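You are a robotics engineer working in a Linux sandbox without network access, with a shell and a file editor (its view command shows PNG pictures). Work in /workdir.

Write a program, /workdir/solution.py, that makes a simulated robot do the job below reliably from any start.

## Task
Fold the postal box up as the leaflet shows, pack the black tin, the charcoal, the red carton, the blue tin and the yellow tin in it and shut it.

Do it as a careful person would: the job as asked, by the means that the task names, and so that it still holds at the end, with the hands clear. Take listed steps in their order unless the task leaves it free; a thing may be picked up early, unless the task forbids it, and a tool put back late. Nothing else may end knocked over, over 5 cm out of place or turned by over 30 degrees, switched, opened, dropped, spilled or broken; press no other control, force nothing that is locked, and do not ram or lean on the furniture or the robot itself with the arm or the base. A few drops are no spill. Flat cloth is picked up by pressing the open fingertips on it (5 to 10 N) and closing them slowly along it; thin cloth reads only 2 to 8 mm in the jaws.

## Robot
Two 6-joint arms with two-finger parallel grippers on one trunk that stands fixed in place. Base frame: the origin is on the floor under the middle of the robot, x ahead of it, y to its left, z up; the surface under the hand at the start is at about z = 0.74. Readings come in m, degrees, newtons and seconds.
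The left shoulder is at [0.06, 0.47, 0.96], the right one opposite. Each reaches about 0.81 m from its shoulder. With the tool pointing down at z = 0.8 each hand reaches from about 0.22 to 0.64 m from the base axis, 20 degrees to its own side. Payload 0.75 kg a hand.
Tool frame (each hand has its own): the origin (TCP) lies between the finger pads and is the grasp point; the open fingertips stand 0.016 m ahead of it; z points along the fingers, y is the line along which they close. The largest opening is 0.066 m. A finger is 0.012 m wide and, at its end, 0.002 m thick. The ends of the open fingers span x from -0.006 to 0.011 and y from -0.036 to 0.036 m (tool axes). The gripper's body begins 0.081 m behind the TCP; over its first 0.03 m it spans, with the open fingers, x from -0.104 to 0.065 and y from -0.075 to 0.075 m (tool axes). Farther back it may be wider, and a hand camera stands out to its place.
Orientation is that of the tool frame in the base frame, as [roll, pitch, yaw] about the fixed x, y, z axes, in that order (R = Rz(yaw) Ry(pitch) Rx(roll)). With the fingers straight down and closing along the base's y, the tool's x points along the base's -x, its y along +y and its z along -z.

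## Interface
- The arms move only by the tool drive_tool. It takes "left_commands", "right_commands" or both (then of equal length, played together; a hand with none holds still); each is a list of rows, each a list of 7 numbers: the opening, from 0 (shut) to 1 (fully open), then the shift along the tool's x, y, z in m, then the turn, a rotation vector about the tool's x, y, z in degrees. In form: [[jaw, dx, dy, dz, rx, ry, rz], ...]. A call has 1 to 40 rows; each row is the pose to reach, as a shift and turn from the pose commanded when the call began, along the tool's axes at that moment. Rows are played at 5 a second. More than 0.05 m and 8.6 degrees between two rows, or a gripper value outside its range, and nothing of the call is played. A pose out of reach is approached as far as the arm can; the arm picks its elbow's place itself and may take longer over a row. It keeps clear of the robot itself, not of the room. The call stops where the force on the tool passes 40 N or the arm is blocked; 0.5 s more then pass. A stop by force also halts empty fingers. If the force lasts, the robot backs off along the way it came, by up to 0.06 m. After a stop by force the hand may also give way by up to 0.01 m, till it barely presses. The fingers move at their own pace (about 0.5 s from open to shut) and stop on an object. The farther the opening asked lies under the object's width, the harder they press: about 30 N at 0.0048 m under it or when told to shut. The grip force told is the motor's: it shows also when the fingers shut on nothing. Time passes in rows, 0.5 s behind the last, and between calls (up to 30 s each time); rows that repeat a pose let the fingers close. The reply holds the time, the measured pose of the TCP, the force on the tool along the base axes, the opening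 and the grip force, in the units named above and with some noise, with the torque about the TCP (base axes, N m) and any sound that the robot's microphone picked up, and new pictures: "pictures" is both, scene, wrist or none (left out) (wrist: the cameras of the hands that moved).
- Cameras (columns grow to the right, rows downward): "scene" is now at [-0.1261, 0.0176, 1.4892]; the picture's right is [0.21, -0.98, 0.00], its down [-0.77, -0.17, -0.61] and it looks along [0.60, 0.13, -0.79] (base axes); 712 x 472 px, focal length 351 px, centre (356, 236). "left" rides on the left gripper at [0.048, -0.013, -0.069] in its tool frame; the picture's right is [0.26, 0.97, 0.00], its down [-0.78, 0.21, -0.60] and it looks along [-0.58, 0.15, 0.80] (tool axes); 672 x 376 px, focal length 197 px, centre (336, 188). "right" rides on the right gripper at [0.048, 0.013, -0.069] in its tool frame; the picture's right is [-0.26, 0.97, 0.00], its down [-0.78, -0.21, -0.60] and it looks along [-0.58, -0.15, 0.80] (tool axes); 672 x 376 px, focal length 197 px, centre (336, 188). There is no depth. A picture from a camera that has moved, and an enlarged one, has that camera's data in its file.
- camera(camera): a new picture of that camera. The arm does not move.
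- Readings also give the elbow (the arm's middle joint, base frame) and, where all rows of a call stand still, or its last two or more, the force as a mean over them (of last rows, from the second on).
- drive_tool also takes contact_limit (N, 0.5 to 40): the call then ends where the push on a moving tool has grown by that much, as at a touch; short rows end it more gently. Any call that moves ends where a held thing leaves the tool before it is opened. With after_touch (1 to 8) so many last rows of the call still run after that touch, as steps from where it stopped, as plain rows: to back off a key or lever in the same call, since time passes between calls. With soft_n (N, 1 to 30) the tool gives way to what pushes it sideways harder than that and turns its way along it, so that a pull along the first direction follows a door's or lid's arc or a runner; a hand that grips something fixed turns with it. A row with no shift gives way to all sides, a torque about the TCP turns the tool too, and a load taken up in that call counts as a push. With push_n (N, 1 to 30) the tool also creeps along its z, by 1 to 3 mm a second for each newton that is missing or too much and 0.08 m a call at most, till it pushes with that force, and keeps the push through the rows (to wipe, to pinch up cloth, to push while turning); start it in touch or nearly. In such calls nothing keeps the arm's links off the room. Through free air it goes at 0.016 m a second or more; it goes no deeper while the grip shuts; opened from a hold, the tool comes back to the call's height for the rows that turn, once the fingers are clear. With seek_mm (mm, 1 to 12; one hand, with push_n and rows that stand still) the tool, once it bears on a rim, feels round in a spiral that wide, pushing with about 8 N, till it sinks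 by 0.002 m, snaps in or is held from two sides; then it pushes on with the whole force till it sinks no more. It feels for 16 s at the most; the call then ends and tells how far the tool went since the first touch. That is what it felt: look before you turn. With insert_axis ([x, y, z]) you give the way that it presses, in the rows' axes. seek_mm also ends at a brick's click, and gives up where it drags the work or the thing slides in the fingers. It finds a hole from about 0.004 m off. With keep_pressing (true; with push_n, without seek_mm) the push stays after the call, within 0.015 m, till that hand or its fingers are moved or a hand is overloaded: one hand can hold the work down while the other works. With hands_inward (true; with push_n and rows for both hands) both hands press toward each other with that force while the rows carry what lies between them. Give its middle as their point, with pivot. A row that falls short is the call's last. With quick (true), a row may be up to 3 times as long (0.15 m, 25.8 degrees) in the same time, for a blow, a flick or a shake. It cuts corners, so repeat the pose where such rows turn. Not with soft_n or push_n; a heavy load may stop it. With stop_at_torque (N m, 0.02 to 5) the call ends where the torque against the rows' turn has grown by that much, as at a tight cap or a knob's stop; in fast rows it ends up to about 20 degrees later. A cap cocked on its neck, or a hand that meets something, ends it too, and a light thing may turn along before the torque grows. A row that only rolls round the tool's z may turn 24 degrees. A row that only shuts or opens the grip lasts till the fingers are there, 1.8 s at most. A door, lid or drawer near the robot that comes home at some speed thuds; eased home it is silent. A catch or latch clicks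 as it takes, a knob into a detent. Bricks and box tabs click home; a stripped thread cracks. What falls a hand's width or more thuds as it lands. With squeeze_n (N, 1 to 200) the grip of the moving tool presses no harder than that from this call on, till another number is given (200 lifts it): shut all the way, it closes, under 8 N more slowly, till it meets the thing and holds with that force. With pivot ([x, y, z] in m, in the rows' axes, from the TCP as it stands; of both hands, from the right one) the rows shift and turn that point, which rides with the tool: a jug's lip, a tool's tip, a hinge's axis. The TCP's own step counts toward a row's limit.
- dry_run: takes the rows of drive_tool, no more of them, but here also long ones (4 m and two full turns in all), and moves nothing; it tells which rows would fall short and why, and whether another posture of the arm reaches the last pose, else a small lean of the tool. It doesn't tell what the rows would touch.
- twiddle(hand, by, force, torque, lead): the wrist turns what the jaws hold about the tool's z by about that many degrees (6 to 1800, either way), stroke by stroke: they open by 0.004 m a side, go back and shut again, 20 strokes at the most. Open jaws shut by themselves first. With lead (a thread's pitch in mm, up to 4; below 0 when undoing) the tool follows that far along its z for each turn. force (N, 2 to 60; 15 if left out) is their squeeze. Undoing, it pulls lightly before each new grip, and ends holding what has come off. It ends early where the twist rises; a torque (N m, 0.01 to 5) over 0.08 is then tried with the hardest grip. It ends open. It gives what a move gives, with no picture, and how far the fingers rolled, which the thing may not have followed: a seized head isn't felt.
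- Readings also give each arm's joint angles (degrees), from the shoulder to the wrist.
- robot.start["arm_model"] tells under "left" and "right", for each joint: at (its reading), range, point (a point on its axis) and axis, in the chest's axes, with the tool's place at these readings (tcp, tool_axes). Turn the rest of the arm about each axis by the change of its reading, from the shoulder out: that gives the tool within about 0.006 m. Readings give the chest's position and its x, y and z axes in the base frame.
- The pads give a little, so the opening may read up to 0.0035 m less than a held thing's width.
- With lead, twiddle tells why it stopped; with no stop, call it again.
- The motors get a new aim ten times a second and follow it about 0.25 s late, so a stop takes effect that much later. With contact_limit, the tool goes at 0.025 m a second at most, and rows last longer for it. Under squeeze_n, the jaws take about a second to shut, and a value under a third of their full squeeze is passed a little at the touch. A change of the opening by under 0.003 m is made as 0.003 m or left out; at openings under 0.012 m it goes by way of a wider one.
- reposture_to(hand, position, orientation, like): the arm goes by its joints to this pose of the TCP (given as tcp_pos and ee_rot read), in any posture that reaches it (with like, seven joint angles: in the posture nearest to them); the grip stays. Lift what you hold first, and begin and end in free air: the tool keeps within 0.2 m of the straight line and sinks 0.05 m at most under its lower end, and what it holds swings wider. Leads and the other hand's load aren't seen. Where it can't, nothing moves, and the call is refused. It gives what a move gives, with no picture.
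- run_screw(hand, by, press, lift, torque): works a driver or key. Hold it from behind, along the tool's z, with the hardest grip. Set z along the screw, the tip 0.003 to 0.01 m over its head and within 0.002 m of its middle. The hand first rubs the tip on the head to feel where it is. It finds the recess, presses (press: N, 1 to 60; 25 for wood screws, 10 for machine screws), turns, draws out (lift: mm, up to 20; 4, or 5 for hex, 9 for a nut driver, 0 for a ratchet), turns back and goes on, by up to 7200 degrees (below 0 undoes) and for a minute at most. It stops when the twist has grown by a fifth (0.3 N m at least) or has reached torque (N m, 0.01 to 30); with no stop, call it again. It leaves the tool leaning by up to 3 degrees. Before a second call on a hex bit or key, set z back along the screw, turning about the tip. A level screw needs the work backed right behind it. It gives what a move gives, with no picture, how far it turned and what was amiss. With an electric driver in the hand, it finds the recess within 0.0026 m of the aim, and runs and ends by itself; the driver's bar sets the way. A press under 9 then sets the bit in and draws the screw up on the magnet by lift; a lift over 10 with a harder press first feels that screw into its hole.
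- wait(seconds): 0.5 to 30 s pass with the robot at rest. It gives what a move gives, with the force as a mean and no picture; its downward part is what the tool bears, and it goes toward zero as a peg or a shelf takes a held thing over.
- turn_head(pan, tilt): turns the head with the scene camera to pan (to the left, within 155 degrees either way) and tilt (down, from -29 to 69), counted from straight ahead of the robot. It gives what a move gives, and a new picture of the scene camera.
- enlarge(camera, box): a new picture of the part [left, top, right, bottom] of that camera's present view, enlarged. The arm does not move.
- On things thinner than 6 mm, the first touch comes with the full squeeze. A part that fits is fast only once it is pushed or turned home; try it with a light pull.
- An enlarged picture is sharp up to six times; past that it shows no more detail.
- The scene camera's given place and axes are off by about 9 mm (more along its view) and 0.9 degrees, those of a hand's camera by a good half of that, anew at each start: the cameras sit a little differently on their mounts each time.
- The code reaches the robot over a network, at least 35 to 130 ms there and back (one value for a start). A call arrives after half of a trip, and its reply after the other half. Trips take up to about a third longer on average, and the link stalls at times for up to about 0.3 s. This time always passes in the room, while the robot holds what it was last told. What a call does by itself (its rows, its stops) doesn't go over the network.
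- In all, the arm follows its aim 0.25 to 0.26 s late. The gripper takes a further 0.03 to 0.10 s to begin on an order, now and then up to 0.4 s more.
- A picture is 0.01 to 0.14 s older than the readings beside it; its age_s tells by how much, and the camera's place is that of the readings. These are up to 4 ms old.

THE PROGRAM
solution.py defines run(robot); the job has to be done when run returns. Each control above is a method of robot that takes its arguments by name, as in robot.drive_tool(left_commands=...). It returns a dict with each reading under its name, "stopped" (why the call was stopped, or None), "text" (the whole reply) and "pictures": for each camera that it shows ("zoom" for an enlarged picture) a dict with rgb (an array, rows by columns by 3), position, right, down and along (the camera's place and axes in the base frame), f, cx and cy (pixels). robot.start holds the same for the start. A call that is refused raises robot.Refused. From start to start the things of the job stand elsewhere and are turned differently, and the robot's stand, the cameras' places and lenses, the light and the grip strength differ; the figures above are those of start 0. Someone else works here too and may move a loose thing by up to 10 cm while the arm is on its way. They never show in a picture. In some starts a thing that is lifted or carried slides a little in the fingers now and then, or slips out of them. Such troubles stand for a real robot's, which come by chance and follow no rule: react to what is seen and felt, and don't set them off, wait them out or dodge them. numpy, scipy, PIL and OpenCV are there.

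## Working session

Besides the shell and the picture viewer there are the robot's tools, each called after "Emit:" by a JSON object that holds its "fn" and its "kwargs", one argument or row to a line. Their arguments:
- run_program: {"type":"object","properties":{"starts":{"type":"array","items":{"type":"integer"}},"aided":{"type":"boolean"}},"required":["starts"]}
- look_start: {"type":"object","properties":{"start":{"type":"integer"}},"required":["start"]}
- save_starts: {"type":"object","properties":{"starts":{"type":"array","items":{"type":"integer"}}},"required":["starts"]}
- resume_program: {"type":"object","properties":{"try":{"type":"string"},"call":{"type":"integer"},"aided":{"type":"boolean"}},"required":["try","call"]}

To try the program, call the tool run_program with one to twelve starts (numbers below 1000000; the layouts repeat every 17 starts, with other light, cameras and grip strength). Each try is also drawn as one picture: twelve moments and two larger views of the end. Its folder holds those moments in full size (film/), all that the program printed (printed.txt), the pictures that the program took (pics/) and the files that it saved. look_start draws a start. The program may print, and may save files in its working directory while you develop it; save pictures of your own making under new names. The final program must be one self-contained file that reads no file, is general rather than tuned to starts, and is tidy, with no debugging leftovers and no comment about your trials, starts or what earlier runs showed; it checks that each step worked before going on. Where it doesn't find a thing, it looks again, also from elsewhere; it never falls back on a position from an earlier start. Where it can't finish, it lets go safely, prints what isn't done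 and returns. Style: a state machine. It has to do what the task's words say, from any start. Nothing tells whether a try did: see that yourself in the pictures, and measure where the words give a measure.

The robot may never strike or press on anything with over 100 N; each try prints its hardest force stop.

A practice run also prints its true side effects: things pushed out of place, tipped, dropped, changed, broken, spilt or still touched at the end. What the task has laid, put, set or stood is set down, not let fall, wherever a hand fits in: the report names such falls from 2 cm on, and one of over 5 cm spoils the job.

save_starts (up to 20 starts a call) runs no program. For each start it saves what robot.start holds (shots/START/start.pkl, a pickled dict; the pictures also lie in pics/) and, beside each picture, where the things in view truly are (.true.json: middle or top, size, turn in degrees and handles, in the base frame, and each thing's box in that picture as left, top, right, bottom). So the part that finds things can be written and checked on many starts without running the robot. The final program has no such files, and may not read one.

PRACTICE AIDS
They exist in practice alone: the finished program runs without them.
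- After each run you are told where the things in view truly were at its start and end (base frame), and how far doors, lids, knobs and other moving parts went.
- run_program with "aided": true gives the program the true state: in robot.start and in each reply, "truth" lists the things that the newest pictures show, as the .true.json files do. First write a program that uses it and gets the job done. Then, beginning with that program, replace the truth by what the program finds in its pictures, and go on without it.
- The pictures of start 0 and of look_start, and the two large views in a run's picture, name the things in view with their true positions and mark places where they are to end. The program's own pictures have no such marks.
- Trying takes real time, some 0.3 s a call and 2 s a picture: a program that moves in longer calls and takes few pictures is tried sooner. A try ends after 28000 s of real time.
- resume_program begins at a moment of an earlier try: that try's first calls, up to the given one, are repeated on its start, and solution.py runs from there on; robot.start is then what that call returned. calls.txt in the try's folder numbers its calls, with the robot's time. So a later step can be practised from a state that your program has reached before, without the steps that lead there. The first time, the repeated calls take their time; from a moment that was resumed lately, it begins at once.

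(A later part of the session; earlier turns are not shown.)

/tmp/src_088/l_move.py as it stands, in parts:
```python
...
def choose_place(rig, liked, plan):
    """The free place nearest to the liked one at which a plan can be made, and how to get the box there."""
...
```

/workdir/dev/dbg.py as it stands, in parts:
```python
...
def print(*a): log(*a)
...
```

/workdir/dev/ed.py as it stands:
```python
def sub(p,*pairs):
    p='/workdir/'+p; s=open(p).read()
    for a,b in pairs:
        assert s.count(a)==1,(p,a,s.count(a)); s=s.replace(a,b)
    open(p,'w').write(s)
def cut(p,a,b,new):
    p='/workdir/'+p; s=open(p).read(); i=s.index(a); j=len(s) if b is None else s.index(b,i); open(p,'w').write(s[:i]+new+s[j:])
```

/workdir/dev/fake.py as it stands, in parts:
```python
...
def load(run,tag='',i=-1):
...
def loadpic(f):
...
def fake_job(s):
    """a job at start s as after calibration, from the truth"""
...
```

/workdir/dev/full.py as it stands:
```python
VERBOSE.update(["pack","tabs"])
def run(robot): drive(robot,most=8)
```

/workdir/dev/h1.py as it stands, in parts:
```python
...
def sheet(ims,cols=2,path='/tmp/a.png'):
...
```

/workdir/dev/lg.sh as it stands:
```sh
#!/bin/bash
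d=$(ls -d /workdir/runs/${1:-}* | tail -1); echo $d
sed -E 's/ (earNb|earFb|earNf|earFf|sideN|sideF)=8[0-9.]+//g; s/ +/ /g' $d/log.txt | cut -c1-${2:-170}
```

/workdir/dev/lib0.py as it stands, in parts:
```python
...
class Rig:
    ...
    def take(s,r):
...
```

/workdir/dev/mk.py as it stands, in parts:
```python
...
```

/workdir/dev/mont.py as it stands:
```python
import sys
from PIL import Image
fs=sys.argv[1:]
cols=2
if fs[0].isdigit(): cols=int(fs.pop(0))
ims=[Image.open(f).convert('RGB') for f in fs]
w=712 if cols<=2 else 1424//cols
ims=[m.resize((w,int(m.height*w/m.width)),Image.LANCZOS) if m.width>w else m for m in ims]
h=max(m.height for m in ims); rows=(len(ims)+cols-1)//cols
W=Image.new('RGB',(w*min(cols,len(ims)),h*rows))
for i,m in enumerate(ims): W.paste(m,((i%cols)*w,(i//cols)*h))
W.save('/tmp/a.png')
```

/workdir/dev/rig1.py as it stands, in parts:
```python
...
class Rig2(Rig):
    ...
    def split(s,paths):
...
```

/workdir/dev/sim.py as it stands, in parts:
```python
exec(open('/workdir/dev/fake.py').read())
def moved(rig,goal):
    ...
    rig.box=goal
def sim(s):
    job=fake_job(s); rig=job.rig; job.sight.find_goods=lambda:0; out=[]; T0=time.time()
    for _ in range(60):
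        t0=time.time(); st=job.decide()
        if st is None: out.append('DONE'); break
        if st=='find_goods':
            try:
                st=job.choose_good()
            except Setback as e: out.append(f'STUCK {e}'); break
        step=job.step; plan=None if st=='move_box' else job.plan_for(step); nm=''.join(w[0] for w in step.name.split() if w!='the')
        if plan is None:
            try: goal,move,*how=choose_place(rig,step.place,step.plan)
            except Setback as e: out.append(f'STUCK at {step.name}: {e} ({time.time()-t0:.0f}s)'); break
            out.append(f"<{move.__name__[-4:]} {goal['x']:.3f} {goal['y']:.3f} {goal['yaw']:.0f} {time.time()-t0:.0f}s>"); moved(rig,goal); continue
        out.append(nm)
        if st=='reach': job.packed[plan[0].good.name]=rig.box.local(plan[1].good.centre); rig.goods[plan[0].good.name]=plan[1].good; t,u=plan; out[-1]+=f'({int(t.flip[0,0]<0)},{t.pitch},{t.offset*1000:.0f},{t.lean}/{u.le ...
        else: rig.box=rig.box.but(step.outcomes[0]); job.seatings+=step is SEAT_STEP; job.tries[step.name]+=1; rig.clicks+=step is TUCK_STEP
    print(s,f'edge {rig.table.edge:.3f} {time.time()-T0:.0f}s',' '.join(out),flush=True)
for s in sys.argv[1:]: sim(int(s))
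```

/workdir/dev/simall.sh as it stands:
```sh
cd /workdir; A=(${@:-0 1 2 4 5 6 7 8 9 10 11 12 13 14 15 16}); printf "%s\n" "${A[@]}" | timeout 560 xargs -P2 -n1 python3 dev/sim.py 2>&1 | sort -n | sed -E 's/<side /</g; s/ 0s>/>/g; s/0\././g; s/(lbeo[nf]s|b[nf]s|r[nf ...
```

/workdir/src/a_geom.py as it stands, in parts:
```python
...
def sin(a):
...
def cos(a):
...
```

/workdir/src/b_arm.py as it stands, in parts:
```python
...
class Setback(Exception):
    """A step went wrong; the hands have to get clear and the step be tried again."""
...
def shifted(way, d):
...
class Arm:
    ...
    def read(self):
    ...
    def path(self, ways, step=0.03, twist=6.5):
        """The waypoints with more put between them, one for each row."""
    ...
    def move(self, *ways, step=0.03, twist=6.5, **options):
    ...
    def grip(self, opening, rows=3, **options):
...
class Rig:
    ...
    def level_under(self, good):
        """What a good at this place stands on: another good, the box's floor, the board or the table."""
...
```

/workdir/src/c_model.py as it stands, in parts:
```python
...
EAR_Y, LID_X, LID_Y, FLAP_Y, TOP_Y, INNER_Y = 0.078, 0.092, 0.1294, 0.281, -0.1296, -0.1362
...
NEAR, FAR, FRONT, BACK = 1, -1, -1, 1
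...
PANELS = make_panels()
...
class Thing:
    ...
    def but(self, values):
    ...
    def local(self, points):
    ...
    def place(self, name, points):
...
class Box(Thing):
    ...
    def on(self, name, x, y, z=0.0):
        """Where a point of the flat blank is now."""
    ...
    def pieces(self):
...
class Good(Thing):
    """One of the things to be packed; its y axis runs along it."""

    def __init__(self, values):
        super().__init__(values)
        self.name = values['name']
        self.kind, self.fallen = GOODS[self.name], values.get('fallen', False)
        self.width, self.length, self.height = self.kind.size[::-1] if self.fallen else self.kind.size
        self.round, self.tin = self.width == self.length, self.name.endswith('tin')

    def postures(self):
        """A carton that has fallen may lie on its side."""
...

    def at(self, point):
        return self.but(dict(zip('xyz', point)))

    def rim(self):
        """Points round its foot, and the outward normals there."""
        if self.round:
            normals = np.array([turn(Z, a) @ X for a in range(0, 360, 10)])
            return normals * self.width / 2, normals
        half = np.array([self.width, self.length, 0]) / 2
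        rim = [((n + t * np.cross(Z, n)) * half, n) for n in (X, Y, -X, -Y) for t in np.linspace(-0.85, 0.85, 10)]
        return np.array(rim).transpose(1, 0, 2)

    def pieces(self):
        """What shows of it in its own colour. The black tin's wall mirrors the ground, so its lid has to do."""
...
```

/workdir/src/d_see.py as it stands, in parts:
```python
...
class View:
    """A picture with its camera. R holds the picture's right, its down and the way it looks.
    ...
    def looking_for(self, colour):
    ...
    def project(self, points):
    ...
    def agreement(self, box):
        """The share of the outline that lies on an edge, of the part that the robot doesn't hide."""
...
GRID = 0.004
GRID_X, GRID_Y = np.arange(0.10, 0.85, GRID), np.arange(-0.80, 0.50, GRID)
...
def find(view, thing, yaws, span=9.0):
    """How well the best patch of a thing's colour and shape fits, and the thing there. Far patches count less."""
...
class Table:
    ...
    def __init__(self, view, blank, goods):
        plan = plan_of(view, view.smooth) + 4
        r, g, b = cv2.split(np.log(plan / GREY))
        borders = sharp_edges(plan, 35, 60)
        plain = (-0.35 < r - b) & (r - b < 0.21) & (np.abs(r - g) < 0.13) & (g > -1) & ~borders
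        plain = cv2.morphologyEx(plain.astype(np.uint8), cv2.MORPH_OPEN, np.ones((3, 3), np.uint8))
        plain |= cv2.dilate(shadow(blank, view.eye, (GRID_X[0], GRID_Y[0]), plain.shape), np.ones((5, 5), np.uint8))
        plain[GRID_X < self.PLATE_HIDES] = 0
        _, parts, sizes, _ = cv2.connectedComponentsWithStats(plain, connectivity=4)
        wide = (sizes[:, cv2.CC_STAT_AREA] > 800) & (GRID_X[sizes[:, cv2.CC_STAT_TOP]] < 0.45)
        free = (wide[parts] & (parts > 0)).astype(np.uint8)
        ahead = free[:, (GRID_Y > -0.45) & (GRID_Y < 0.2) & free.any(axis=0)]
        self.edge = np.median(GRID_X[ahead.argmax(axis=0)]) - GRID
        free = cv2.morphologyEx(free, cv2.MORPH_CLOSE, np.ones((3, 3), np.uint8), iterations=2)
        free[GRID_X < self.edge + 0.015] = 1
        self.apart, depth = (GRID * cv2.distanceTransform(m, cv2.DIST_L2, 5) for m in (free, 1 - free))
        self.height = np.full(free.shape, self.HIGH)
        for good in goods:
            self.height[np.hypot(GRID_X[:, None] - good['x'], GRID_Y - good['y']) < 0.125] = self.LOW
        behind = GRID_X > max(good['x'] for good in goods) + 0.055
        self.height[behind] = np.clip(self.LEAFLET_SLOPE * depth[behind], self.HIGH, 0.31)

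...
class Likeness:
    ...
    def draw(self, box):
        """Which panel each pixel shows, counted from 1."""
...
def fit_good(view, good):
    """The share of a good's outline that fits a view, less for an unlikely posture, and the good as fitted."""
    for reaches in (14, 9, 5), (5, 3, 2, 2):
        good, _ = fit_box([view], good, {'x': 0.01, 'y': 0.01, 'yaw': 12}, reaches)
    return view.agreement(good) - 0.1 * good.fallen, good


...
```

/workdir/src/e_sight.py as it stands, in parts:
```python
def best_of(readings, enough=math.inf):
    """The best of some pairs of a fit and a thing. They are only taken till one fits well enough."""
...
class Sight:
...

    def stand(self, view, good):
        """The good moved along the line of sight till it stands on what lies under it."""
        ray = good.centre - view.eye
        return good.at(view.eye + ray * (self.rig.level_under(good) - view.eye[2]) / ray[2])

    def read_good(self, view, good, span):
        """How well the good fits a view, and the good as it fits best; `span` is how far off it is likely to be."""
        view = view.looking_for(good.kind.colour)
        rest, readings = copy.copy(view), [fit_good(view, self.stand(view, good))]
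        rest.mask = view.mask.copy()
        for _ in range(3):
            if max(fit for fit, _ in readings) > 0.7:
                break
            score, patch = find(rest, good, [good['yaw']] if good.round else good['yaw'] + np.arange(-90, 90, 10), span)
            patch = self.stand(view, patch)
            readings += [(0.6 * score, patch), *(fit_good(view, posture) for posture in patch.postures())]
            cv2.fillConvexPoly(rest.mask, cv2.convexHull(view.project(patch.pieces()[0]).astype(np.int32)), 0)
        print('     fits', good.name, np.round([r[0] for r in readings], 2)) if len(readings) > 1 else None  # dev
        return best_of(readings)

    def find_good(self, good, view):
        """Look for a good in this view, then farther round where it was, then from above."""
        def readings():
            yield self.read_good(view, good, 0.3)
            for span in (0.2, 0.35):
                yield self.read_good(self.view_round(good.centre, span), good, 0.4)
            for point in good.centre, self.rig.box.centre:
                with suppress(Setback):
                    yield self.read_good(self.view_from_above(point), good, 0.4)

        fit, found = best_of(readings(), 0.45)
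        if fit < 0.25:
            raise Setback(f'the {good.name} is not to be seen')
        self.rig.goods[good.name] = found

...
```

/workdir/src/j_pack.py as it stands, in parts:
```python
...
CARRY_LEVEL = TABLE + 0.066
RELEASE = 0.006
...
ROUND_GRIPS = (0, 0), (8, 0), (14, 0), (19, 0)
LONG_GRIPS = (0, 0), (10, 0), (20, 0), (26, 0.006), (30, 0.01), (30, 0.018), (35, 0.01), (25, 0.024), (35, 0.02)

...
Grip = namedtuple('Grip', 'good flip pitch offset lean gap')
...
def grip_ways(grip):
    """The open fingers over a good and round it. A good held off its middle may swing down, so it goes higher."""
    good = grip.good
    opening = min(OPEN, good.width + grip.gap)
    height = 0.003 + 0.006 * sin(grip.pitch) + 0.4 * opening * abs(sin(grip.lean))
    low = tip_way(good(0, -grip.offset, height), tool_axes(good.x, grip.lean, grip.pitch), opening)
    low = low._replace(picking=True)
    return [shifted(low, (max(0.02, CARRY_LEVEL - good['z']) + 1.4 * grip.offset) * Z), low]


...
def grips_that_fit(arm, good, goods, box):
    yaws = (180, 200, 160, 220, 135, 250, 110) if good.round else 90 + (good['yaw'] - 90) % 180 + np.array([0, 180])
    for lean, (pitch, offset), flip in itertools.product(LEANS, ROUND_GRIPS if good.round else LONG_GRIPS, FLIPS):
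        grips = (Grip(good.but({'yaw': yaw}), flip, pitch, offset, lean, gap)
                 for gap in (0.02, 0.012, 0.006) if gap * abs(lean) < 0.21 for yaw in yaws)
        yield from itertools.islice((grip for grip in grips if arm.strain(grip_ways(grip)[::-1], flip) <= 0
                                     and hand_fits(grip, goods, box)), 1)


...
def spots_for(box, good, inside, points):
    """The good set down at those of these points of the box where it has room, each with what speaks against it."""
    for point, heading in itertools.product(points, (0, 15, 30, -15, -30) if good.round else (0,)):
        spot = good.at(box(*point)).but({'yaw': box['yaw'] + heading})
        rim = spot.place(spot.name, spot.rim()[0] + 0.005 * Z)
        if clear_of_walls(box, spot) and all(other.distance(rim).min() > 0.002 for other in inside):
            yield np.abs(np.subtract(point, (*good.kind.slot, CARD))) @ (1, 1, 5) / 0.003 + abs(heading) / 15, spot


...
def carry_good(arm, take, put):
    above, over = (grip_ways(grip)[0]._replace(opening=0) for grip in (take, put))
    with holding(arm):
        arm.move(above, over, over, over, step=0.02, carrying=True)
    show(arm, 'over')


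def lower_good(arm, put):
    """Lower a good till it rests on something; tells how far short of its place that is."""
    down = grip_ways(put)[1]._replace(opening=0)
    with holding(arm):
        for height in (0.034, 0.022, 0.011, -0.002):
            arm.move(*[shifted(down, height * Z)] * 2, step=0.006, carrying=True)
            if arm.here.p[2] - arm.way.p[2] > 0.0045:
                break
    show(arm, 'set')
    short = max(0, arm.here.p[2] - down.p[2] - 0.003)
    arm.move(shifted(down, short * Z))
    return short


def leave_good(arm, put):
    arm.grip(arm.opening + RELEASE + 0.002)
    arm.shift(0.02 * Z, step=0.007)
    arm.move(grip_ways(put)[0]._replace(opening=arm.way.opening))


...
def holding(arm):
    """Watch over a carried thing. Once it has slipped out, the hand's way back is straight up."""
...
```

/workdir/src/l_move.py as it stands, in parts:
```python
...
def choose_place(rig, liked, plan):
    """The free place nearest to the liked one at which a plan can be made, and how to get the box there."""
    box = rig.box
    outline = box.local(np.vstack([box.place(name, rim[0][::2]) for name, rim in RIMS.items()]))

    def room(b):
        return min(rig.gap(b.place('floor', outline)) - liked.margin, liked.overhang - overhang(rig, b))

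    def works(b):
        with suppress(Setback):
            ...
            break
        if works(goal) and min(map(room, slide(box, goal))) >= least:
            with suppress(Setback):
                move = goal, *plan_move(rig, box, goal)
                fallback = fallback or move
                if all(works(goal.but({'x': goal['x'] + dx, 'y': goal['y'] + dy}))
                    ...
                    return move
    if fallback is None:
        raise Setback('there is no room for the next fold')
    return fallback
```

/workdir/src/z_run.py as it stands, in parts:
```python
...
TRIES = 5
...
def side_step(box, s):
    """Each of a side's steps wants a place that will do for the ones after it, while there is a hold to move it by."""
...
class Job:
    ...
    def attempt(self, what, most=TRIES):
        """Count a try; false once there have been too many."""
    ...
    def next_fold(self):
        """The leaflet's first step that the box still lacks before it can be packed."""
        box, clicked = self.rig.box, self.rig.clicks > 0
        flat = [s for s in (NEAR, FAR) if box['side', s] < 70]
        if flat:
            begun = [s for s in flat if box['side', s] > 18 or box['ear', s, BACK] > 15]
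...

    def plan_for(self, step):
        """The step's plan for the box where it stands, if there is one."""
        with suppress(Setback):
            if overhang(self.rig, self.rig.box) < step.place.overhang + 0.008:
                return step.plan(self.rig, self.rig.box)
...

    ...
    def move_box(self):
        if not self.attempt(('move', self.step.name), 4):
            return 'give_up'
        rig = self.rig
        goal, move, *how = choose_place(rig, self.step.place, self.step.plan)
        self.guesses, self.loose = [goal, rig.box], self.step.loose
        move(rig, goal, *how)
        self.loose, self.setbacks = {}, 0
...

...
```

View /tmp/a.png

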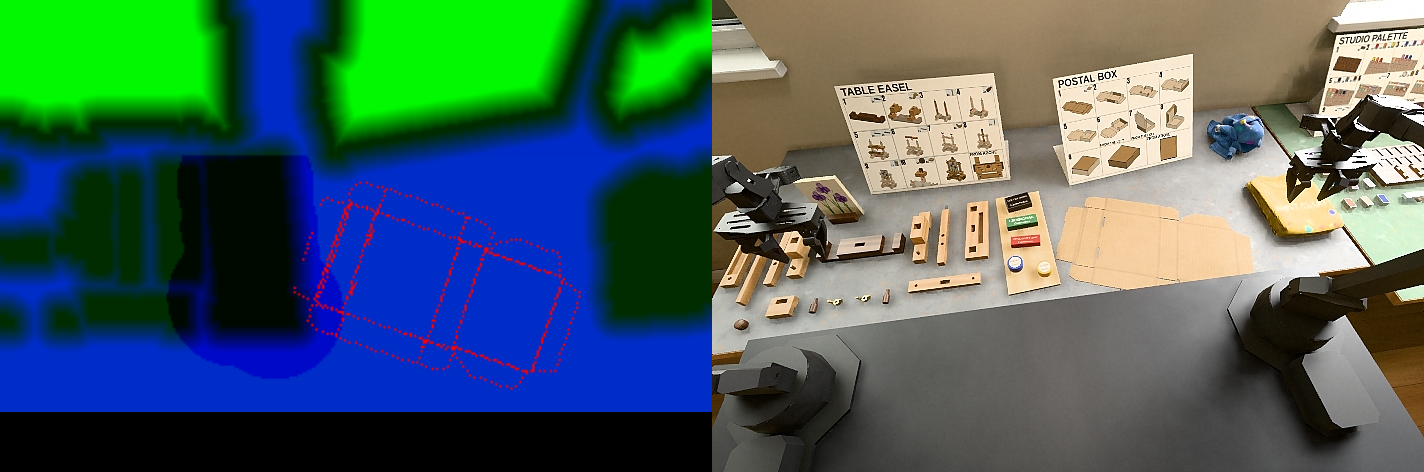

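```bash
cd /workdir; bash dev/lg.sh 098_start117 260 | sed -n '/== fold fold the inner wall down/,/press the tabs home/p' | head -24; bash dev/lg.sh 098_start124 200 | sed -n '/DROP red/,$p' | grep -v "black tin\|charcoal" | head -40; grep -n "PLATE_EDGE\b.*=\|JOINT_RANGE *=\|STRAIGHT_WRIST.*=" -A1 src/a_geom.py
```

```text
[307] == fold fold the inner wall down
 over l err [ -2.1 10.9 -21.6] [2. 1.5 0.8] F [-0.7, 5.7, 5.3] w 0.0612 0.8
 half l err [-2.1 4.2 -8.4] [0.7 1. 0.7] F [-2.5, 10.2, 3.3] w 0.029 1.8
 down l err [-2.5 -0.8 1.1] [-1.2 0.6 1.3] F [3.7, -13.5, -5.4] w 0.0164 25.2
 rolled up l err [-0.1 -0.1 0.4] [ 0.5 -0.1 -0.5] F [3.0, -10.9, -5.3] w 0.0088 21.8
 rolled down l err [-0.5 0.6 0.1] [-3.1 2.1 3.2] F [-1.8, 15.0, 15.7] w 0.0094 23.9
 again l err [-0.2 -0.7 -0.6] [-0.1 0.1 0. ] F [3.8, -15.6, -4.6] w 0.0144 0.0
 [324] TEXT left hand out of reach, approached as far as the arm can: row 8 (row 8: the arm would meet the robot's body; short by 0.002 m and 3.0 degrees)
 [324] TEXT heard: click, click
 SETBACK a hand fell short of its path ['tuck_front:1835', 'squeeze_wall:1814', 'move:403', 'follow:520']
setback: a hand fell short of its path
[324] == recover 
[344] survey 0.61 t=623.0 true [0.386, -0.171] 170, est [ 0.383 -0.177] 169.6, front=/90, top=/90, inner=/90, earFf=/90
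 fits black tin [0.61 0.5 0.61 0.07 0.04 0.02 0.05]
[345] == fold press the tabs home
 DROP red carton at 7/10
 SETBACK it slipped from the fingers ['pack:2624', 'carry_good:2804', '__exit__:148', 'holding:2192']
setback: it slipped from the fingers
[518] == recover 
[523] survey 0.66 t=925.8 true [0.363, -0.071] 179, est [ 0.358 -0.067] 179.3
 fits red carton [ 0. 0.4 0.45 0.26 0.02 0.35 0.15 0.02 0.07 -0.08]
 fits red carton [ 0. 0.43 0.6 0.38 0.03 0. -0.09 0.02 0.53 0.27]
 red carton in box [ 14. -40. 3.] yaw -23 err [ 6.1 0.6 -33. ] -34 tilt 42
 ODD ['red carton tilt 42 z 0.776']
[525] == move_box pack the red carton
[535] survey 0.66 t=939.8 true [0.336, -0.073] 179, est [ 0.331 -0.069] 179.7, flap=/77, earFb=/86, wingF=/89
 fits red carton [ 0.45 0.48 0.45 0.27 0.03 0. -0.1 0. 0.01 -0.08]
 red carton in box [ 16. -41. 3.] yaw -22 err [ 5. 1. -33.] -33 tilt 41
 ODD ['red carton tilt 41 z 0.776']
[536] == reach pack the red carton
 at hand 0.19 [1.4 1.4 0. ] 2
 SETBACK the red carton is not where it was ['state:2754', 'reach:2612']
setback: the red carton is not where it was
[539] == recover 
[544] survey 0.65 t=949.9 true [0.336, -0.073] 179, est [ 0.331 -0.069] 179.7
 fits red carton [ 0.48 0.49 0.48 0.27 0.02 0. -0.07 0. 0. -0.1 ]
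 red carton in box [ 15. -41. 3.] yaw -22 err [ 5. 1. -33.] -33 tilt 41
 ODD ['red carton tilt 41 z 0.776']
[545] == reach pack the red carton
 at hand 0.2 [1.5 1.9 0. ] 1
 SETBACK the red carton is not where it was ['state:2754', 'reach:2612']
setback: the red carton is not where it was
[548] == recover 
[553] survey 0.65 t=960.5 true [0.336, -0.073] 179, est [ 0.331 -0.069] 179.6
 fits red carton [0.52 0.49 0.52 0.27 0.02 0.47 0.17 0.01 0.27 0.15]
 red carton in box [ 15. -41. 3.] yaw -21 err [ 5.8 1.2 -33. ] -32 tilt 41
 ODD ['red carton tilt 41 z 0.776']
[554] == reach pack the red carton
 at hand 0.18 [1.2 1. 0. ] 1
[557] == pack pack the red carton
 SETBACK something is in the way under the left hand ['state:2754', 'pack:2622', 'grip_good:2147', 'lower:415']
setback: something is in the way under the left hand
[558] == recover 
[564] survey 0.57 t=976.0 true [0.335, -0.064] -180, est [ 0.33 -0.06] -179.0
 blue tin [0.313 0.121 0.748] yaw -179 err [-11.1 0.1 -10. ] -0 tilt 0
63:JOINT_RANGE = np.array([[-172, 172], [-100, 68.5], [35, 174], [-172, 172], [-102, 123], [-170, 170]], float)
64:STRAIGHT_WRIST = 12
65-JOINT_STIFFNESS = np.array([150, 260, 220, 30, 128, 15.0])
--
76:PLATE_EDGE, PLATE_TOP, TABLE = 0.186, 0.853, 0.74
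77-APART = 0.04
```

```bash
cd /workdir; python3 - <<'EOF'
import glob,re
fs=sorted(glob.glob('runs/098_start124/pics/*.png'))
print([f.split('/')[-1][:-4] for f in fs if int(f.split('/')[-1][:3])>590][:50])
EOF
```

```text
['591_left', '597_zoom', '598_zoom', '601_left', '606_zoom', '607_zoom', '610_left', '617_zoom', '618_zoom', '621_left', '626_zoom', '627_zoom', '630_left', '635_zoom', '636_zoom', '640_left', '647_zoom', '648_zoom', '651_left', '656_zoom', '657_zoom', '660_left', '665_zoom', '666_zoom', '669_left', '676_zoom', '677_zoom', '681_left', '686_zoom', '687_zoom', '690_left', '695_zoom', '696_zoom', '699_left', '706_zoom', '707_zoom', '710_left', '715_zoom', '716_zoom', '719_left']
```

```bash
cd /workdir; ls runs/098_start124/pics/5[4-9]*.png | xargs -n1 basename | tr '\n' ' '; python3 dev/mont.py 2 runs/098_start124/pics/{598_zoom,591_left}.png
```

```text
540_zoom.png 543_left.png 547_left.png 549_left.png 560_zoom.png 561_zoom.png 564_left.png 568_left.png 575_zoom.png 576_zoom.png 577_zoom.png 587_zoom.png 588_zoom.png 591_left.png 597_zoom.png 598_zoom.png 
```

View /tmp/a.png

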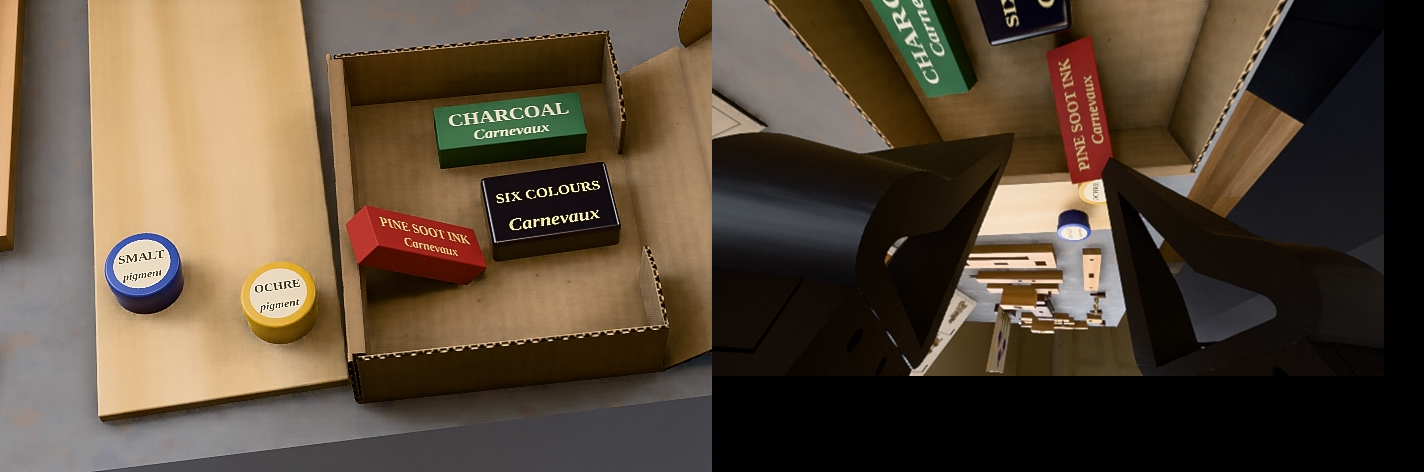

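```bash
cd /workdir; cat > /tmp/e1.py <<'EOF'
import sys; sys.path.insert(0,'/workdir/dev')
from ed import *
sub('src/c_model.py',('''        self.round, self.tin = self.width == self.length, self.name.endswith('tin')
''','''        self.round, self.tin = self.width == self.length, self.name.endswith('tin')
        self.rise = abs(sin(self['roll'])) * self.length / 2
'''),
('''    """One of the things to be packed; its y axis runs along it."""''','''    """One of the things to be packed; its y axis runs along it. If it leans, its middle stands `rise` higher."""'''),
('''    def at(self, point):
        return self.but(dict(zip('xyz', point)))
''','''    def at(self, point):
        return self.but(dict(zip('xyz', point)))

    def facing(self, yaw):
        """The same good, with its y axis counted from another of its like sides."""
        return self.but({'yaw': yaw, 'roll': self['roll'] * cos(yaw - self['yaw'])})

    def leans_on(self, box):
        x, y, z = self.local(np.array([box.on('top', x, TOP_Y) for x in np.linspace(-0.09, 0.09, 19)])).T
        return ((np.abs(x) < self.width / 2) & (np.abs(y) < self.length / 2 + 0.008) & (np.abs(z) < 0.012)).any()
'''))
cut('src/e_sight.py','    def stand(self, view, good):','    def find_good(self','''    def stand(self, view, good):
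        """The good moved along the line of sight till it stands on what lies under it."""
        ray = good.centre - view.eye
        return good.at(view.eye + ray * (self.rig.level_under(good) + good.rise - view.eye[2]) / ray[2])

    def leanings(self, view, good):
        """How a long good that looks like this one may lean on the front wall, if it fell across it."""
        box, middle = self.rig.box, good(0, 0, good.height / 2)
        for roll, side, yaw in itertools.product((36, 42, 49, 57), (-1, 1), range(-45, 46, 15)):
            leaning = good.but({'roll': side * roll, 'yaw': box['yaw'] + yaw})
            leaning = self.stand(view, leaning.at(middle - leaning.R[:, 2] * good.height / 2))
            if box['inner'] > 80 and not good.round and leaning.leans_on(box):
                yield leaning

    def read_good(self, view, good, span):
        """How well the good fits a view, and the good as it fits best; `span` is how far off it is likely to be."""
        view = view.looking_for(good.kind.colour)
        rest, readings = copy.copy(view), [fit_good(view, self.stand(view, good))]
        rest.mask, flat = view.mask.copy(), self.stand(view, good.but({'roll': 0}))
        for _ in range(3):
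            if max(fit for fit, _ in readings) > 0.7:
                break
            score, patch = find(rest, flat, [flat['yaw']] if flat.round else flat['yaw'] + np.arange(-90, 90, 10), span)
            patch = self.stand(view, patch)
            postures = [*patch.postures(), *self.leanings(view, patch)]
            readings += [(0.6 * score, patch), *(fit_good(view, posture) for posture in postures)]
            cv2.fillConvexPoly(rest.mask, cv2.convexHull(view.project(patch.pieces()[0]).astype(np.int32)), 0)
        print('     fits', good.name, np.round([r[0] for r in readings], 2)) if len(readings) > 1 else None  # dev
        return best_of(readings)

''')
sub('src/d_see.py',("return view.agreement(good) - 0.1 * good.fallen, good","return view.agreement(good) - 0.1 * (good.fallen or good.rise > 0), good"),
("        self.edge = np.median(GRID_X[ahead.argmax(axis=0)]) - GRID\n",
 "        floor = blank.place('floor', PANELS['floor'].outline)\n        self.edge = min(np.median(GRID_X[ahead.argmax(axis=0)]) - GRID, floor[:, 0].min() - 0.005)\n"))
sub('src/j_pack.py',("Grip(good.but({'yaw': yaw}), flip","Grip(good.facing(yaw), flip"),
 ("(max(0.02, CARRY_LEVEL - good['z']) + 1.4 * grip.offset) * Z), low]","(max(0.02, CARRY_LEVEL - good['z']) + 1.4 * grip.offset + good.rise) * Z), low]"),
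 ("spot = good.at(box(*point)).but({'yaw': box['yaw'] + heading})","spot = good.at(box(*point)).but({'yaw': box['yaw'] + heading, 'roll': 0})"),
 ("LONG_GRIPS = (0, 0), (10, 0), (20, 0), (26, 0.006), (30, 0.01), (30, 0.018), (35, 0.01), (25, 0.024), (35, 0.02)",
  "LONG_GRIPS = ((0, 0), (10, 0), (20, 0), (26, 0.006), (30, 0.01), (10, 0.015), (30, 0.018), (35, 0.01), (25, 0.024),\n              (35, 0.02))"),
 ("""    with holding(arm):
        arm.move(above, over, over, over, step=0.02, carrying=True)""","""    with holding(arm):
        arm.move(above, *[shifted(over, take.good.rise * Z)] * 3, step=0.02, carrying=True)"""))
sub('src/l_move.py',("""    if fallback is None:
        raise Setback('there is no room for the next fold')
    return fallback""","    return fallback"),
 ('''can be made, and how to get the box there."""''','''can be made, and how to get the box there; or None."""'''))
sub('src/z_run.py',("""        flat = [s for s in (NEAR, FAR) if box['side', s] < 70]
""","""        flat = sorted((s for s in (NEAR, FAR) if box['side', s] < 70),
                      key=lambda s: self.tries['no room', side_step(box, s).name])
"""),
('''    def plan_for(self, step):''','''    def place_for(self, step):
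        """Where a step is best done. Each time that no room was found for it, less is asked for."""
        slack = 0.006 * self.tries['no room', step.name]
        return step.place._replace(margin=step.place.margin - slack, overhang=step.place.overhang + slack)

    def plan_for(self, step):'''),
("< step.place.overhang + 0.008:","< self.place_for(step).overhang + 0.008:"),
("""        if not self.attempt(('move', self.step.name), 4):
            return 'give_up'
        rig = self.rig
        goal, move, *how = choose_place(rig, self.step.place, self.step.plan)
        self.guesses, self.loose = [goal, rig.box], self.step.loose
""","""        rig, step = self.rig, self.step
        if not self.attempt(('move', step.name), TRIES + 1):
            return 'give_up'
        choice = choose_place(rig, self.place_for(step), step.plan)
        if choice is None:
            self.tries['no room', step.name] += 1
            return 'decide'
        goal, move, *how = choice
        self.guesses, self.loose = [goal, rig.box], step.loose
"""))
sub('dev/sim.py',("""            try: goal,move,*how=choose_place(rig,step.place,step.plan)
            except Setback as e: out.append(f'STUCK at {step.name}: {e} ({time.time()-t0:.0f}s)'); break
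""","""            ch=choose_place(rig,job.place_for(step),step.plan)
            if ch is None:
                out.append(f'NOROOM {step.name} ({time.time()-t0:.0f}s)'); job.tries['no room',step.name]+=1
                if job.tries['no room',step.name]>4: break
                continue
            goal,move,*how=ch
"""),("def sim(s):\n    job=fake_job(s);","def sim(s):\n    job=fake_job(int(s)) if s.isdigit() else load(s,'',0);"),("sim(int(s))","sim(s)"))
EOF
python3 /tmp/e1.py; cat > dev/t124.py <<'EOF'
exec(open('/workdir/dev/h1.py').read())
job=load('098_start124','052'); rig=job.rig; s=job.sight
def zview(f): return View(loadpic(f),s.grey,*s.pose)
ims=[]
for n,bx in ((576,None),(598,(0.331,-0.069,179.7))):
    if bx: rig.box=rig.box.but(dict(zip(('x','y','yaw'),bx)))
    v=zview(f'runs/098_start124/pics/{n}_zoom.png'); t0=time.time()
    f,g=s.read_good(v,rig.goods['red carton'],0.3); print(f,g(0,0,g.height/2),g['yaw'],g['roll'],time.time()-t0)
    ims.append(draw(v,g))
sheet(ims)
EOF
python3 dev/t124.py; python3 dev/sim.py 098_start128
```

```text
     fits red carton [0.   0.4  0.45 0.26 0.07 0.14 0.4  0.47 0.1  0.02 0.01 0.09 0.2  0.7  0.71 0.7  0.41]
0.7116068243980408 [ 0.329 -0.024  0.776] 193.9824909716383 -42 0.17548251152038574
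     fits red carton [ 0.    0.38  0.46  0.26  0.12  0.46  0.44  0.03  0.05  0.23  0.69  0.69  0.04  0.05 -0.06 -0.08 -0.04  0.01  0.18  0.17  0.02 -0.01 -0.06 -0.06 -0.06  0.19  0.18  0.04  0.05 -0.07 -0.06 -0.07 -0.01
  0.18  0.39  0.15 -0.07 -0.08 -0.04 -0.02  0.1   0.18  0.01  0.04 -0.08 -0.03 -0.02 -0.05  0.18  0.2   0.03  0.01 -0.07 -0.06 -0.05  0.18  0.23  0.06  0.04 -0.05 -0.06 -0.06 -0.03  0.21  0.42  0.15
 -0.06 -0.06  0.1   0.12  0.19  0.11]
0.6856159806251526 [ 0.302 -0.027  0.776] 191.11015174691974 -42 0.685004711151123
098_start128 edge 0.240 15s NOROOM lift the back ear of the near side (0s) <drag 0.380 -0.236 161 0s> lbeofs bfs rfs ffsu <side 0.443 -0.212 180 0s> lbeons bns rns fnsu finbe finfe <side 0.368 -0.228 180 0s> fifbe fiffe <side 0.405 -0.220 180 0s> ffwu <side 0.405 -0.140 174 0s> fiwd pth fbwu finw fifw ffi pthaahwlt <side 0.368 -0.116 186 1s> pbt(1,26,6,-6/-6) pc(0,35,20,-6/-11) prc(1,26,6,8/8) pbt(0,14,0,0/0) pyt(0,8,0,0/0) sl DONE
```

```bash
cd /workdir; ls runs/098_start124/ck_05*; python3 dev/mk.py dev/full.py 098_start124 0523 0
```

```text
runs/098_start124/ck_0508_decide.pkl
runs/098_start124/ck_0523_decide.pkl
runs/098_start124/ck_0535_decide.pkl
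runs/098_start124/ck_0544_decide.pkl
runs/098_start124/ck_0553_decide.pkl
runs/098_start124/ck_0564_decide.pkl
runs/098_start124/ck_0573_decide.pkl
runs/098_start124/ck_0582_decide.pkl
runs/098_start124/ck_0593_decide.pkl
resume 098_start124 call 523 ck_0523_decide.pkl
```

Emit:
{"fn": "resume_program", "kwargs": {
  "try": "098_start124",
  "call": 523,
  "aided": true
}}

```text
start 124: the program ran to its end; ended at 1168 s after 160 calls; force stops 0; side effects: none; picture: runs/099_start124/film.png
truly, at the start (base frame, m): postal box middle [0.385, -0.185, 0.741], turned 172.0 degrees; black tin middle [0.53, 0.088, 0.758], turned -81.0 degrees; postal box inside top [0.385, -0.186, 0.743], turned 172.0 degrees; charcoal middle [0.455, 0.085, 0.758], turned -88.0 degrees; red carton middle [0.39, 0.083, 0.757], turned -95.0 degrees; blue tin middle [0.324, 0.116, 0.758], turned -88.0 degrees; yellow tin middle [0.296, 0.045, 0.758], turned -88.0 degrees; postal box right front ear middle [0.28, -0.062, 0.741], turned to -0.0 degrees (shut 90.0, open 0.0); postal box front wall middle [0.399, -0.08, 0.741], turned to -0.0 degrees (shut 90.0, open 0.0); postal box right side middle [0.265, -0.169, 0.741], turned to 0.0 degrees (shut 90.0, open 0.0); postal box wall top middle [0.403, -0.053, 0.741], turned to -0.0 degrees (shut 90.0, open 0.0); postal box inner wall middle [0.406, -0.026, 0.741], turned to -0.0 degrees (shut 90.0, open 0.0); postal box right back ear middle [0.252, -0.273, 0.741], turned to 0.0 degrees (shut 90.0, open 0.0); postal box back wall middle [0.371, -0.29, 0.741], turned to -0.0 degrees (shut 90.0, open 0.0); postal box left front ear middle [0.519, -0.094, 0.741], turned to -0.0 degrees (shut 90.0, open 0.0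); postal box left side middle [0.505, -0.201, 0.741], turned to 0.0 degrees (shut 90.0, open 0.0)
truly, at the end (base frame, m): postal box middle [0.351, -0.07, 0.741], turned 180.0 degrees; black tin middle [0.351, -0.106, 0.753], turned -89.0 degrees; postal box inside top [0.351, -0.072, 0.743], turned 180.0 degrees; charcoal middle [0.411, -0.091, 0.753], turned -89.0 degrees; red carton middle [0.299, -0.092, 0.752], turned -92.0 degrees; blue tin middle [0.363, -0.029, 0.753], turned -87.0 degrees; yellow tin middle [0.307, -0.028, 0.753], turned -87.0 degrees; ledge peg middle [0.284, 0.44, 0.747], turned -90.0 degrees; wing nut middle [0.285, 0.492, 0.749], turned -90.0 degrees; wing nut middle [0.285, 0.558, 0.749], turned -90.0 degrees; folded yellow painting shirt middle [0.41, -0.675, 0.771], turned -89.0 degrees; weighted easel sole middle [0.435, 0.525, 0.754], turned -90.0 degrees; folded yellow painting shirt middle [0.42, -0.671, 0.75], turned -91.0 degrees; ledge peg middle [0.284, 0.61, 0.747], turned -90.0 degrees; easel foot middle [0.45, 0.37, 0.766], turned -90.0 degrees; top rail middle [0.3, 0.3, 0.746], turned -90.0 degrees
truly, parts that move: postal box right front ear turns from 90 (shut) to 0 (open) degrees: -0 at the start, -27.8 to 147 on the way, 89.6 at the end; postal box front wall turns from 90 (shut) to 0 (open) degrees: -0 at the start, -2.4 to 90.5 on the way, 89.4 at the end; postal box right side turns from 90 (shut) to 0 (open) degrees: 0 at the start, -0.8 to 147.8 on the way, 89.8 at the end; postal box wall top turns from 90 (shut) to 0 (open) degrees: -0 at the start, -0.3 to 97.1 on the way, 92.8 at the end; postal box inner wall turns from 90 (shut) to 0 (open) degrees: -0 at the start, -0 to 107.3 on the way, 86.4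 at the end; postal box right back ear turns from 90 (shut) to 0 (open) degrees: 0 at the start, -27.9 to 155 on the way, 89.5 at the end; postal box back wall turns from 90 (shut) to 0 (open) degrees: -0 at the start, -1.1 to 90.5 on the way, 88.2 at the end; postal box left front ear turns from 90 (shut) to 0 (open) degrees: -0 at the start, -27.8 to 144.5 on the way, 89.6 at the end
calls 683 t=1168 last: shut the lid; again: {'pack the black tin': 3, 'recover': 5, 'pack the charcoal': 2, 'pack the red carton': 5, ('blocked', 'red carton'): 3}
   pack pack the red carton: something is in the way of the red carton
   pack pack the red carton: something is in the way of the red carton
```

```bash
cd /workdir; bash dev/lg.sh 099 170 | grep -v "black tin\|charcoal" | head -36
```

```text
/workdir/runs/099_start124
 fits red carton [0. 0.41 0.52 0.27 0.2 0.49 0.49 0.12 0.09 0.2 0.7 0.7 0.33]
 red carton in box [ 31. -46. 29.] yaw 10 err [-10.5 8.2 -5.9] 2 tilt 40
[524] == reach pack the red carton
 at hand 0.79 [-0.8 1. 0.9] -1
[527] == pack pack the red carton
 gripped l err [-0.2 0.3 -0.7] [ 0.1 -0.2 0.1] F [8.8, -14.3, -5.0] w 0.025 33.1
 TRUE good-tip [ 9. -7. 5.] -82.0 tilt 41
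 over l err [ 0.9 -1. -1.9] [ 0.5 0.3 -0.2] F [-9.8, 19.6, -1.8] w 0.0248 32.8
 TRUE good-tip [ 8. -7. 5.] -95.0 tilt 41
 at hand same 0.88 (10, 0, 0, 0.02) 3
 set l err [ 1.3 -2.6 8.2] [-0.9 -0.4 -0. ] F [4.7, -7.6, 10.7] w 0.0248 33.7
 TRUE good-tip [ 8. -7. 5.] -93.0 tilt 33
 SETBACK something is in the way of the red carton ['state:2783', 'pack:2660']
setback: something is in the way of the red carton
[540] == recover 
[553] survey 0.67 t=970.1 true [0.365, -0.072] 179, est [ 0.359 -0.068] 179.4, flap=/78
 fits red carton [ 0.61 0.49 0.48 0.24 -0.03 0.01 0.21 0.45 0.45 0.16 0.08 -0.08 0.01 0.11 0.59 0.61 0.46 0.07 0.19 0.32 0.03 0.39 0.23 0.02 0.02 -0.1 -0.06 0.01 -0.03 0.
 -0.06 -0. -0.04 -0.02 0.61 0.11 0.06 -0.02 0.09 0.17 0.2 0.34 0.11]
 red carton in box [ 33. -44. 29.] yaw 14 err [-11.3 7.9 -5.9] 4 tilt 40
[554] == reach pack the red carton
 at hand 0.79 [-1.3 1.1 1. ] -3
[557] == pack pack the red carton
 gripped l err [0.2 0.1 1.1] [0.1 0.2 0.2] F [-3.5, 4.6, -4.2] w 0.0248 33.4
 TRUE good-tip [11. -7. 5.] -78.0 tilt 40
 over l err [-1. 1.1 -3.4] [ 0.1 0.2 -0. ] F [-8.9, 20.9, -2.3] w 0.0248 32.8
 TRUE good-tip [ 8. -8. 6.] -93.0 tilt 40
 at hand same 0.87 (10, 0, 0, 0.02) 0
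 set l err [ 0.7 -2.3 11.3] [-0.7 -0. 0. ] F [-4.6, 9.6, 11.1] w 0.0248 32.7
 TRUE good-tip [ 7. -7. 6.] -93.0 tilt 39
 SETBACK something is in the way of the red carton ['state:2783', 'pack:2660']
setback: something is in the way of the red carton
[570] == recover 
[583] survey 0.66 t=1014.9 true [0.366, -0.075] 179, est [ 0.36 -0.071] -179.9, wingF=/88
 fits red carton [ 0.55 0.48 0.54 0.22 0.06 0.26 0.57 0.58 0.65 0.02 0.15 0.31 0.55 0.55 0.02 0.21 0.08 -0.03 -0.1 -0.1 -0.1 -0.1 -0.1 -0.1 -0.01 -0.1 -0.1 -0.1 -0.1 -0.1
 -0.1 -0.1 -0.1 -0.1 -0.1 0.03 -0.02 -0.1 -0.1 -0.1 -0.1 -0.1 0.01 0.03 -0.05 -0.06 -0.05 -0.08 -0.1 -0.1 0.03 0. -0.07 -0.08 -0.08 -0.1 -0.1 -0.1 -0.07 -0.07 -0.08 -0.08
```

```bash
cd /workdir; cat > /tmp/e1.py <<'EOF'
import sys; sys.path.insert(0,'/workdir/dev')
from ed import *
sub('src/j_pack.py',('''def lower_good(arm, put):
    """Lower a good till it rests on something; tells how far short of its place that is."""
    down = grip_ways(put)[1]._replace(opening=0)
    with holding(arm):
''','''def lower_good(arm, take, put):
    """Lower a good till it rests on something; tells how far short of its place that is.

    A good that was picked up leaning is held lightly, so that it swivels level as its low end lands.
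    """
    down = grip_ways(put)[1]._replace(opening=0)
    with holding(arm):
        if take.good.rise:
            arm.grip(0, squeeze_n=5, carrying=True)
'''),
("arm.grip(arm.opening + RELEASE + 0.002)","arm.grip(arm.opening + RELEASE + 0.002, squeeze_n=200)"))
sub('src/z_run.py',("lower_good(arm, put)","lower_good(arm, take, put)"))
EOF
python3 /tmp/e1.py;  python3 dev/mk.py dev/full.py 098_start124 0523 0
```

```text
resume 098_start124 call 523 ck_0523_decide.pkl
```

Emit:
{"fn": "resume_program", "kwargs": {
  "try": "098_start124",
  "call": 523,
  "aided": true
}}

```text
start 124: the program ran to its end; ended at 1064 s after 89 calls; force stops 0; side effects: none; picture: runs/100_start124/film.png
truly, at the start (base frame, m): postal box middle [0.385, -0.185, 0.741], turned 172.0 degrees; black tin middle [0.53, 0.088, 0.758], turned -81.0 degrees; postal box inside top [0.385, -0.186, 0.743], turned 172.0 degrees; charcoal middle [0.455, 0.085, 0.758], turned -88.0 degrees; red carton middle [0.39, 0.083, 0.757], turned -95.0 degrees; blue tin middle [0.324, 0.116, 0.758], turned -88.0 degrees; yellow tin middle [0.296, 0.045, 0.758], turned -88.0 degrees; postal box right front ear middle [0.28, -0.062, 0.741], turned to -0.0 degrees (shut 90.0, open 0.0); postal box front wall middle [0.399, -0.08, 0.741], turned to -0.0 degrees (shut 90.0, open 0.0); postal box right side middle [0.265, -0.169, 0.741], turned to 0.0 degrees (shut 90.0, open 0.0); postal box wall top middle [0.403, -0.053, 0.741], turned to -0.0 degrees (shut 90.0, open 0.0); postal box inner wall middle [0.406, -0.026, 0.741], turned to -0.0 degrees (shut 90.0, open 0.0); postal box right back ear middle [0.252, -0.273, 0.741], turned to 0.0 degrees (shut 90.0, open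 0.0); postal box back wall middle [0.371, -0.29, 0.741], turned to -0.0 degrees (shut 90.0, open 0.0); postal box left front ear middle [0.519, -0.094, 0.741], turned to -0.0 degrees (shut 90.0, open 0.0); postal box left side middle [0.505, -0.201, 0.741], turned to 0.0 degrees (shut 90.0, open 0.0)
truly, at the end (base frame, m): postal box middle [0.365, -0.069, 0.741], turned -180.0 degrees; black tin middle [0.365, -0.105, 0.753], turned -89.0 degrees; postal box inside top [0.365, -0.071, 0.743], turned -180.0 degrees; charcoal middle [0.426, -0.09, 0.753], turned -88.0 degrees; red carton middle [0.31, -0.097, 0.752], turned -90.0 degrees; blue tin middle [0.375, -0.027, 0.753], turned -87.0 degrees; yellow tin middle [0.318, -0.028, 0.753], turned -86.0 degrees; ledge peg middle [0.284, 0.44, 0.747], turned -90.0 degrees; wing nut middle [0.285, 0.492, 0.749], turned -90.0 degrees; wing nut middle [0.285, 0.558, 0.749], turned -90.0 degrees; folded yellow painting shirt middle [0.41, -0.675, 0.771], turned -89.0 degrees; weighted easel sole middle [0.435, 0.525, 0.754], turned -90.0 degrees; ledge peg middle [0.284, 0.61, 0.747], turned -90.0 degrees; top rail middle [0.3, 0.3, 0.746], turned -90.0 degrees; easel foot middle [0.45, 0.37, 0.766], turned -90.0 degrees; folded yellow painting shirt middle [0.42, -0.671, 0.75], turned -91.0 degrees
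truly, parts that move: postal box right front ear turns from 90 (shut) to 0 (open) degrees: -0 at the start, -0 to 89.6 on the way, 89.6 at the end; postal box front wall turns from 90 (shut) to 0 (open) degrees: -0 at the start, -0 to 89.4 on the way, 89.4 at the end; postal box right side turns from 90 (shut) to 0 (open) degrees: 0 at the start, 0 to 89.7 on the way, 89.7 at the end; postal box wall top turns from 90 (shut) to 0 (open) degrees: -0 at the start, -0 to 93.2 on the way, 93.2 at the end; postal box inner wall turns from 90 (shut) to 0 (open) degrees: -0 at the start, -0 to 85.9 on the way, 85.9 at the end; postal box right back ear turns from 90 (shut) to 0 (open) degrees: 0 at the start, 0 to 90.7 on the way, 90.3 at the end; postal box back wall turns from 90 (shut) to 0 (open) degrees: -0 at the start, -0 to 90.5 on the way, 87.9 at the end; postal box left front ear turns from 90 (shut) to 0 (open) degrees: -0 at the start, -0 to -0 on the way, -0 at the end
calls 612 t=1064 last: shut the lid; again: {'pack the black tin': 3, 'recover': 3, 'pack the charcoal': 2, 'pack the red carton': 2}
```

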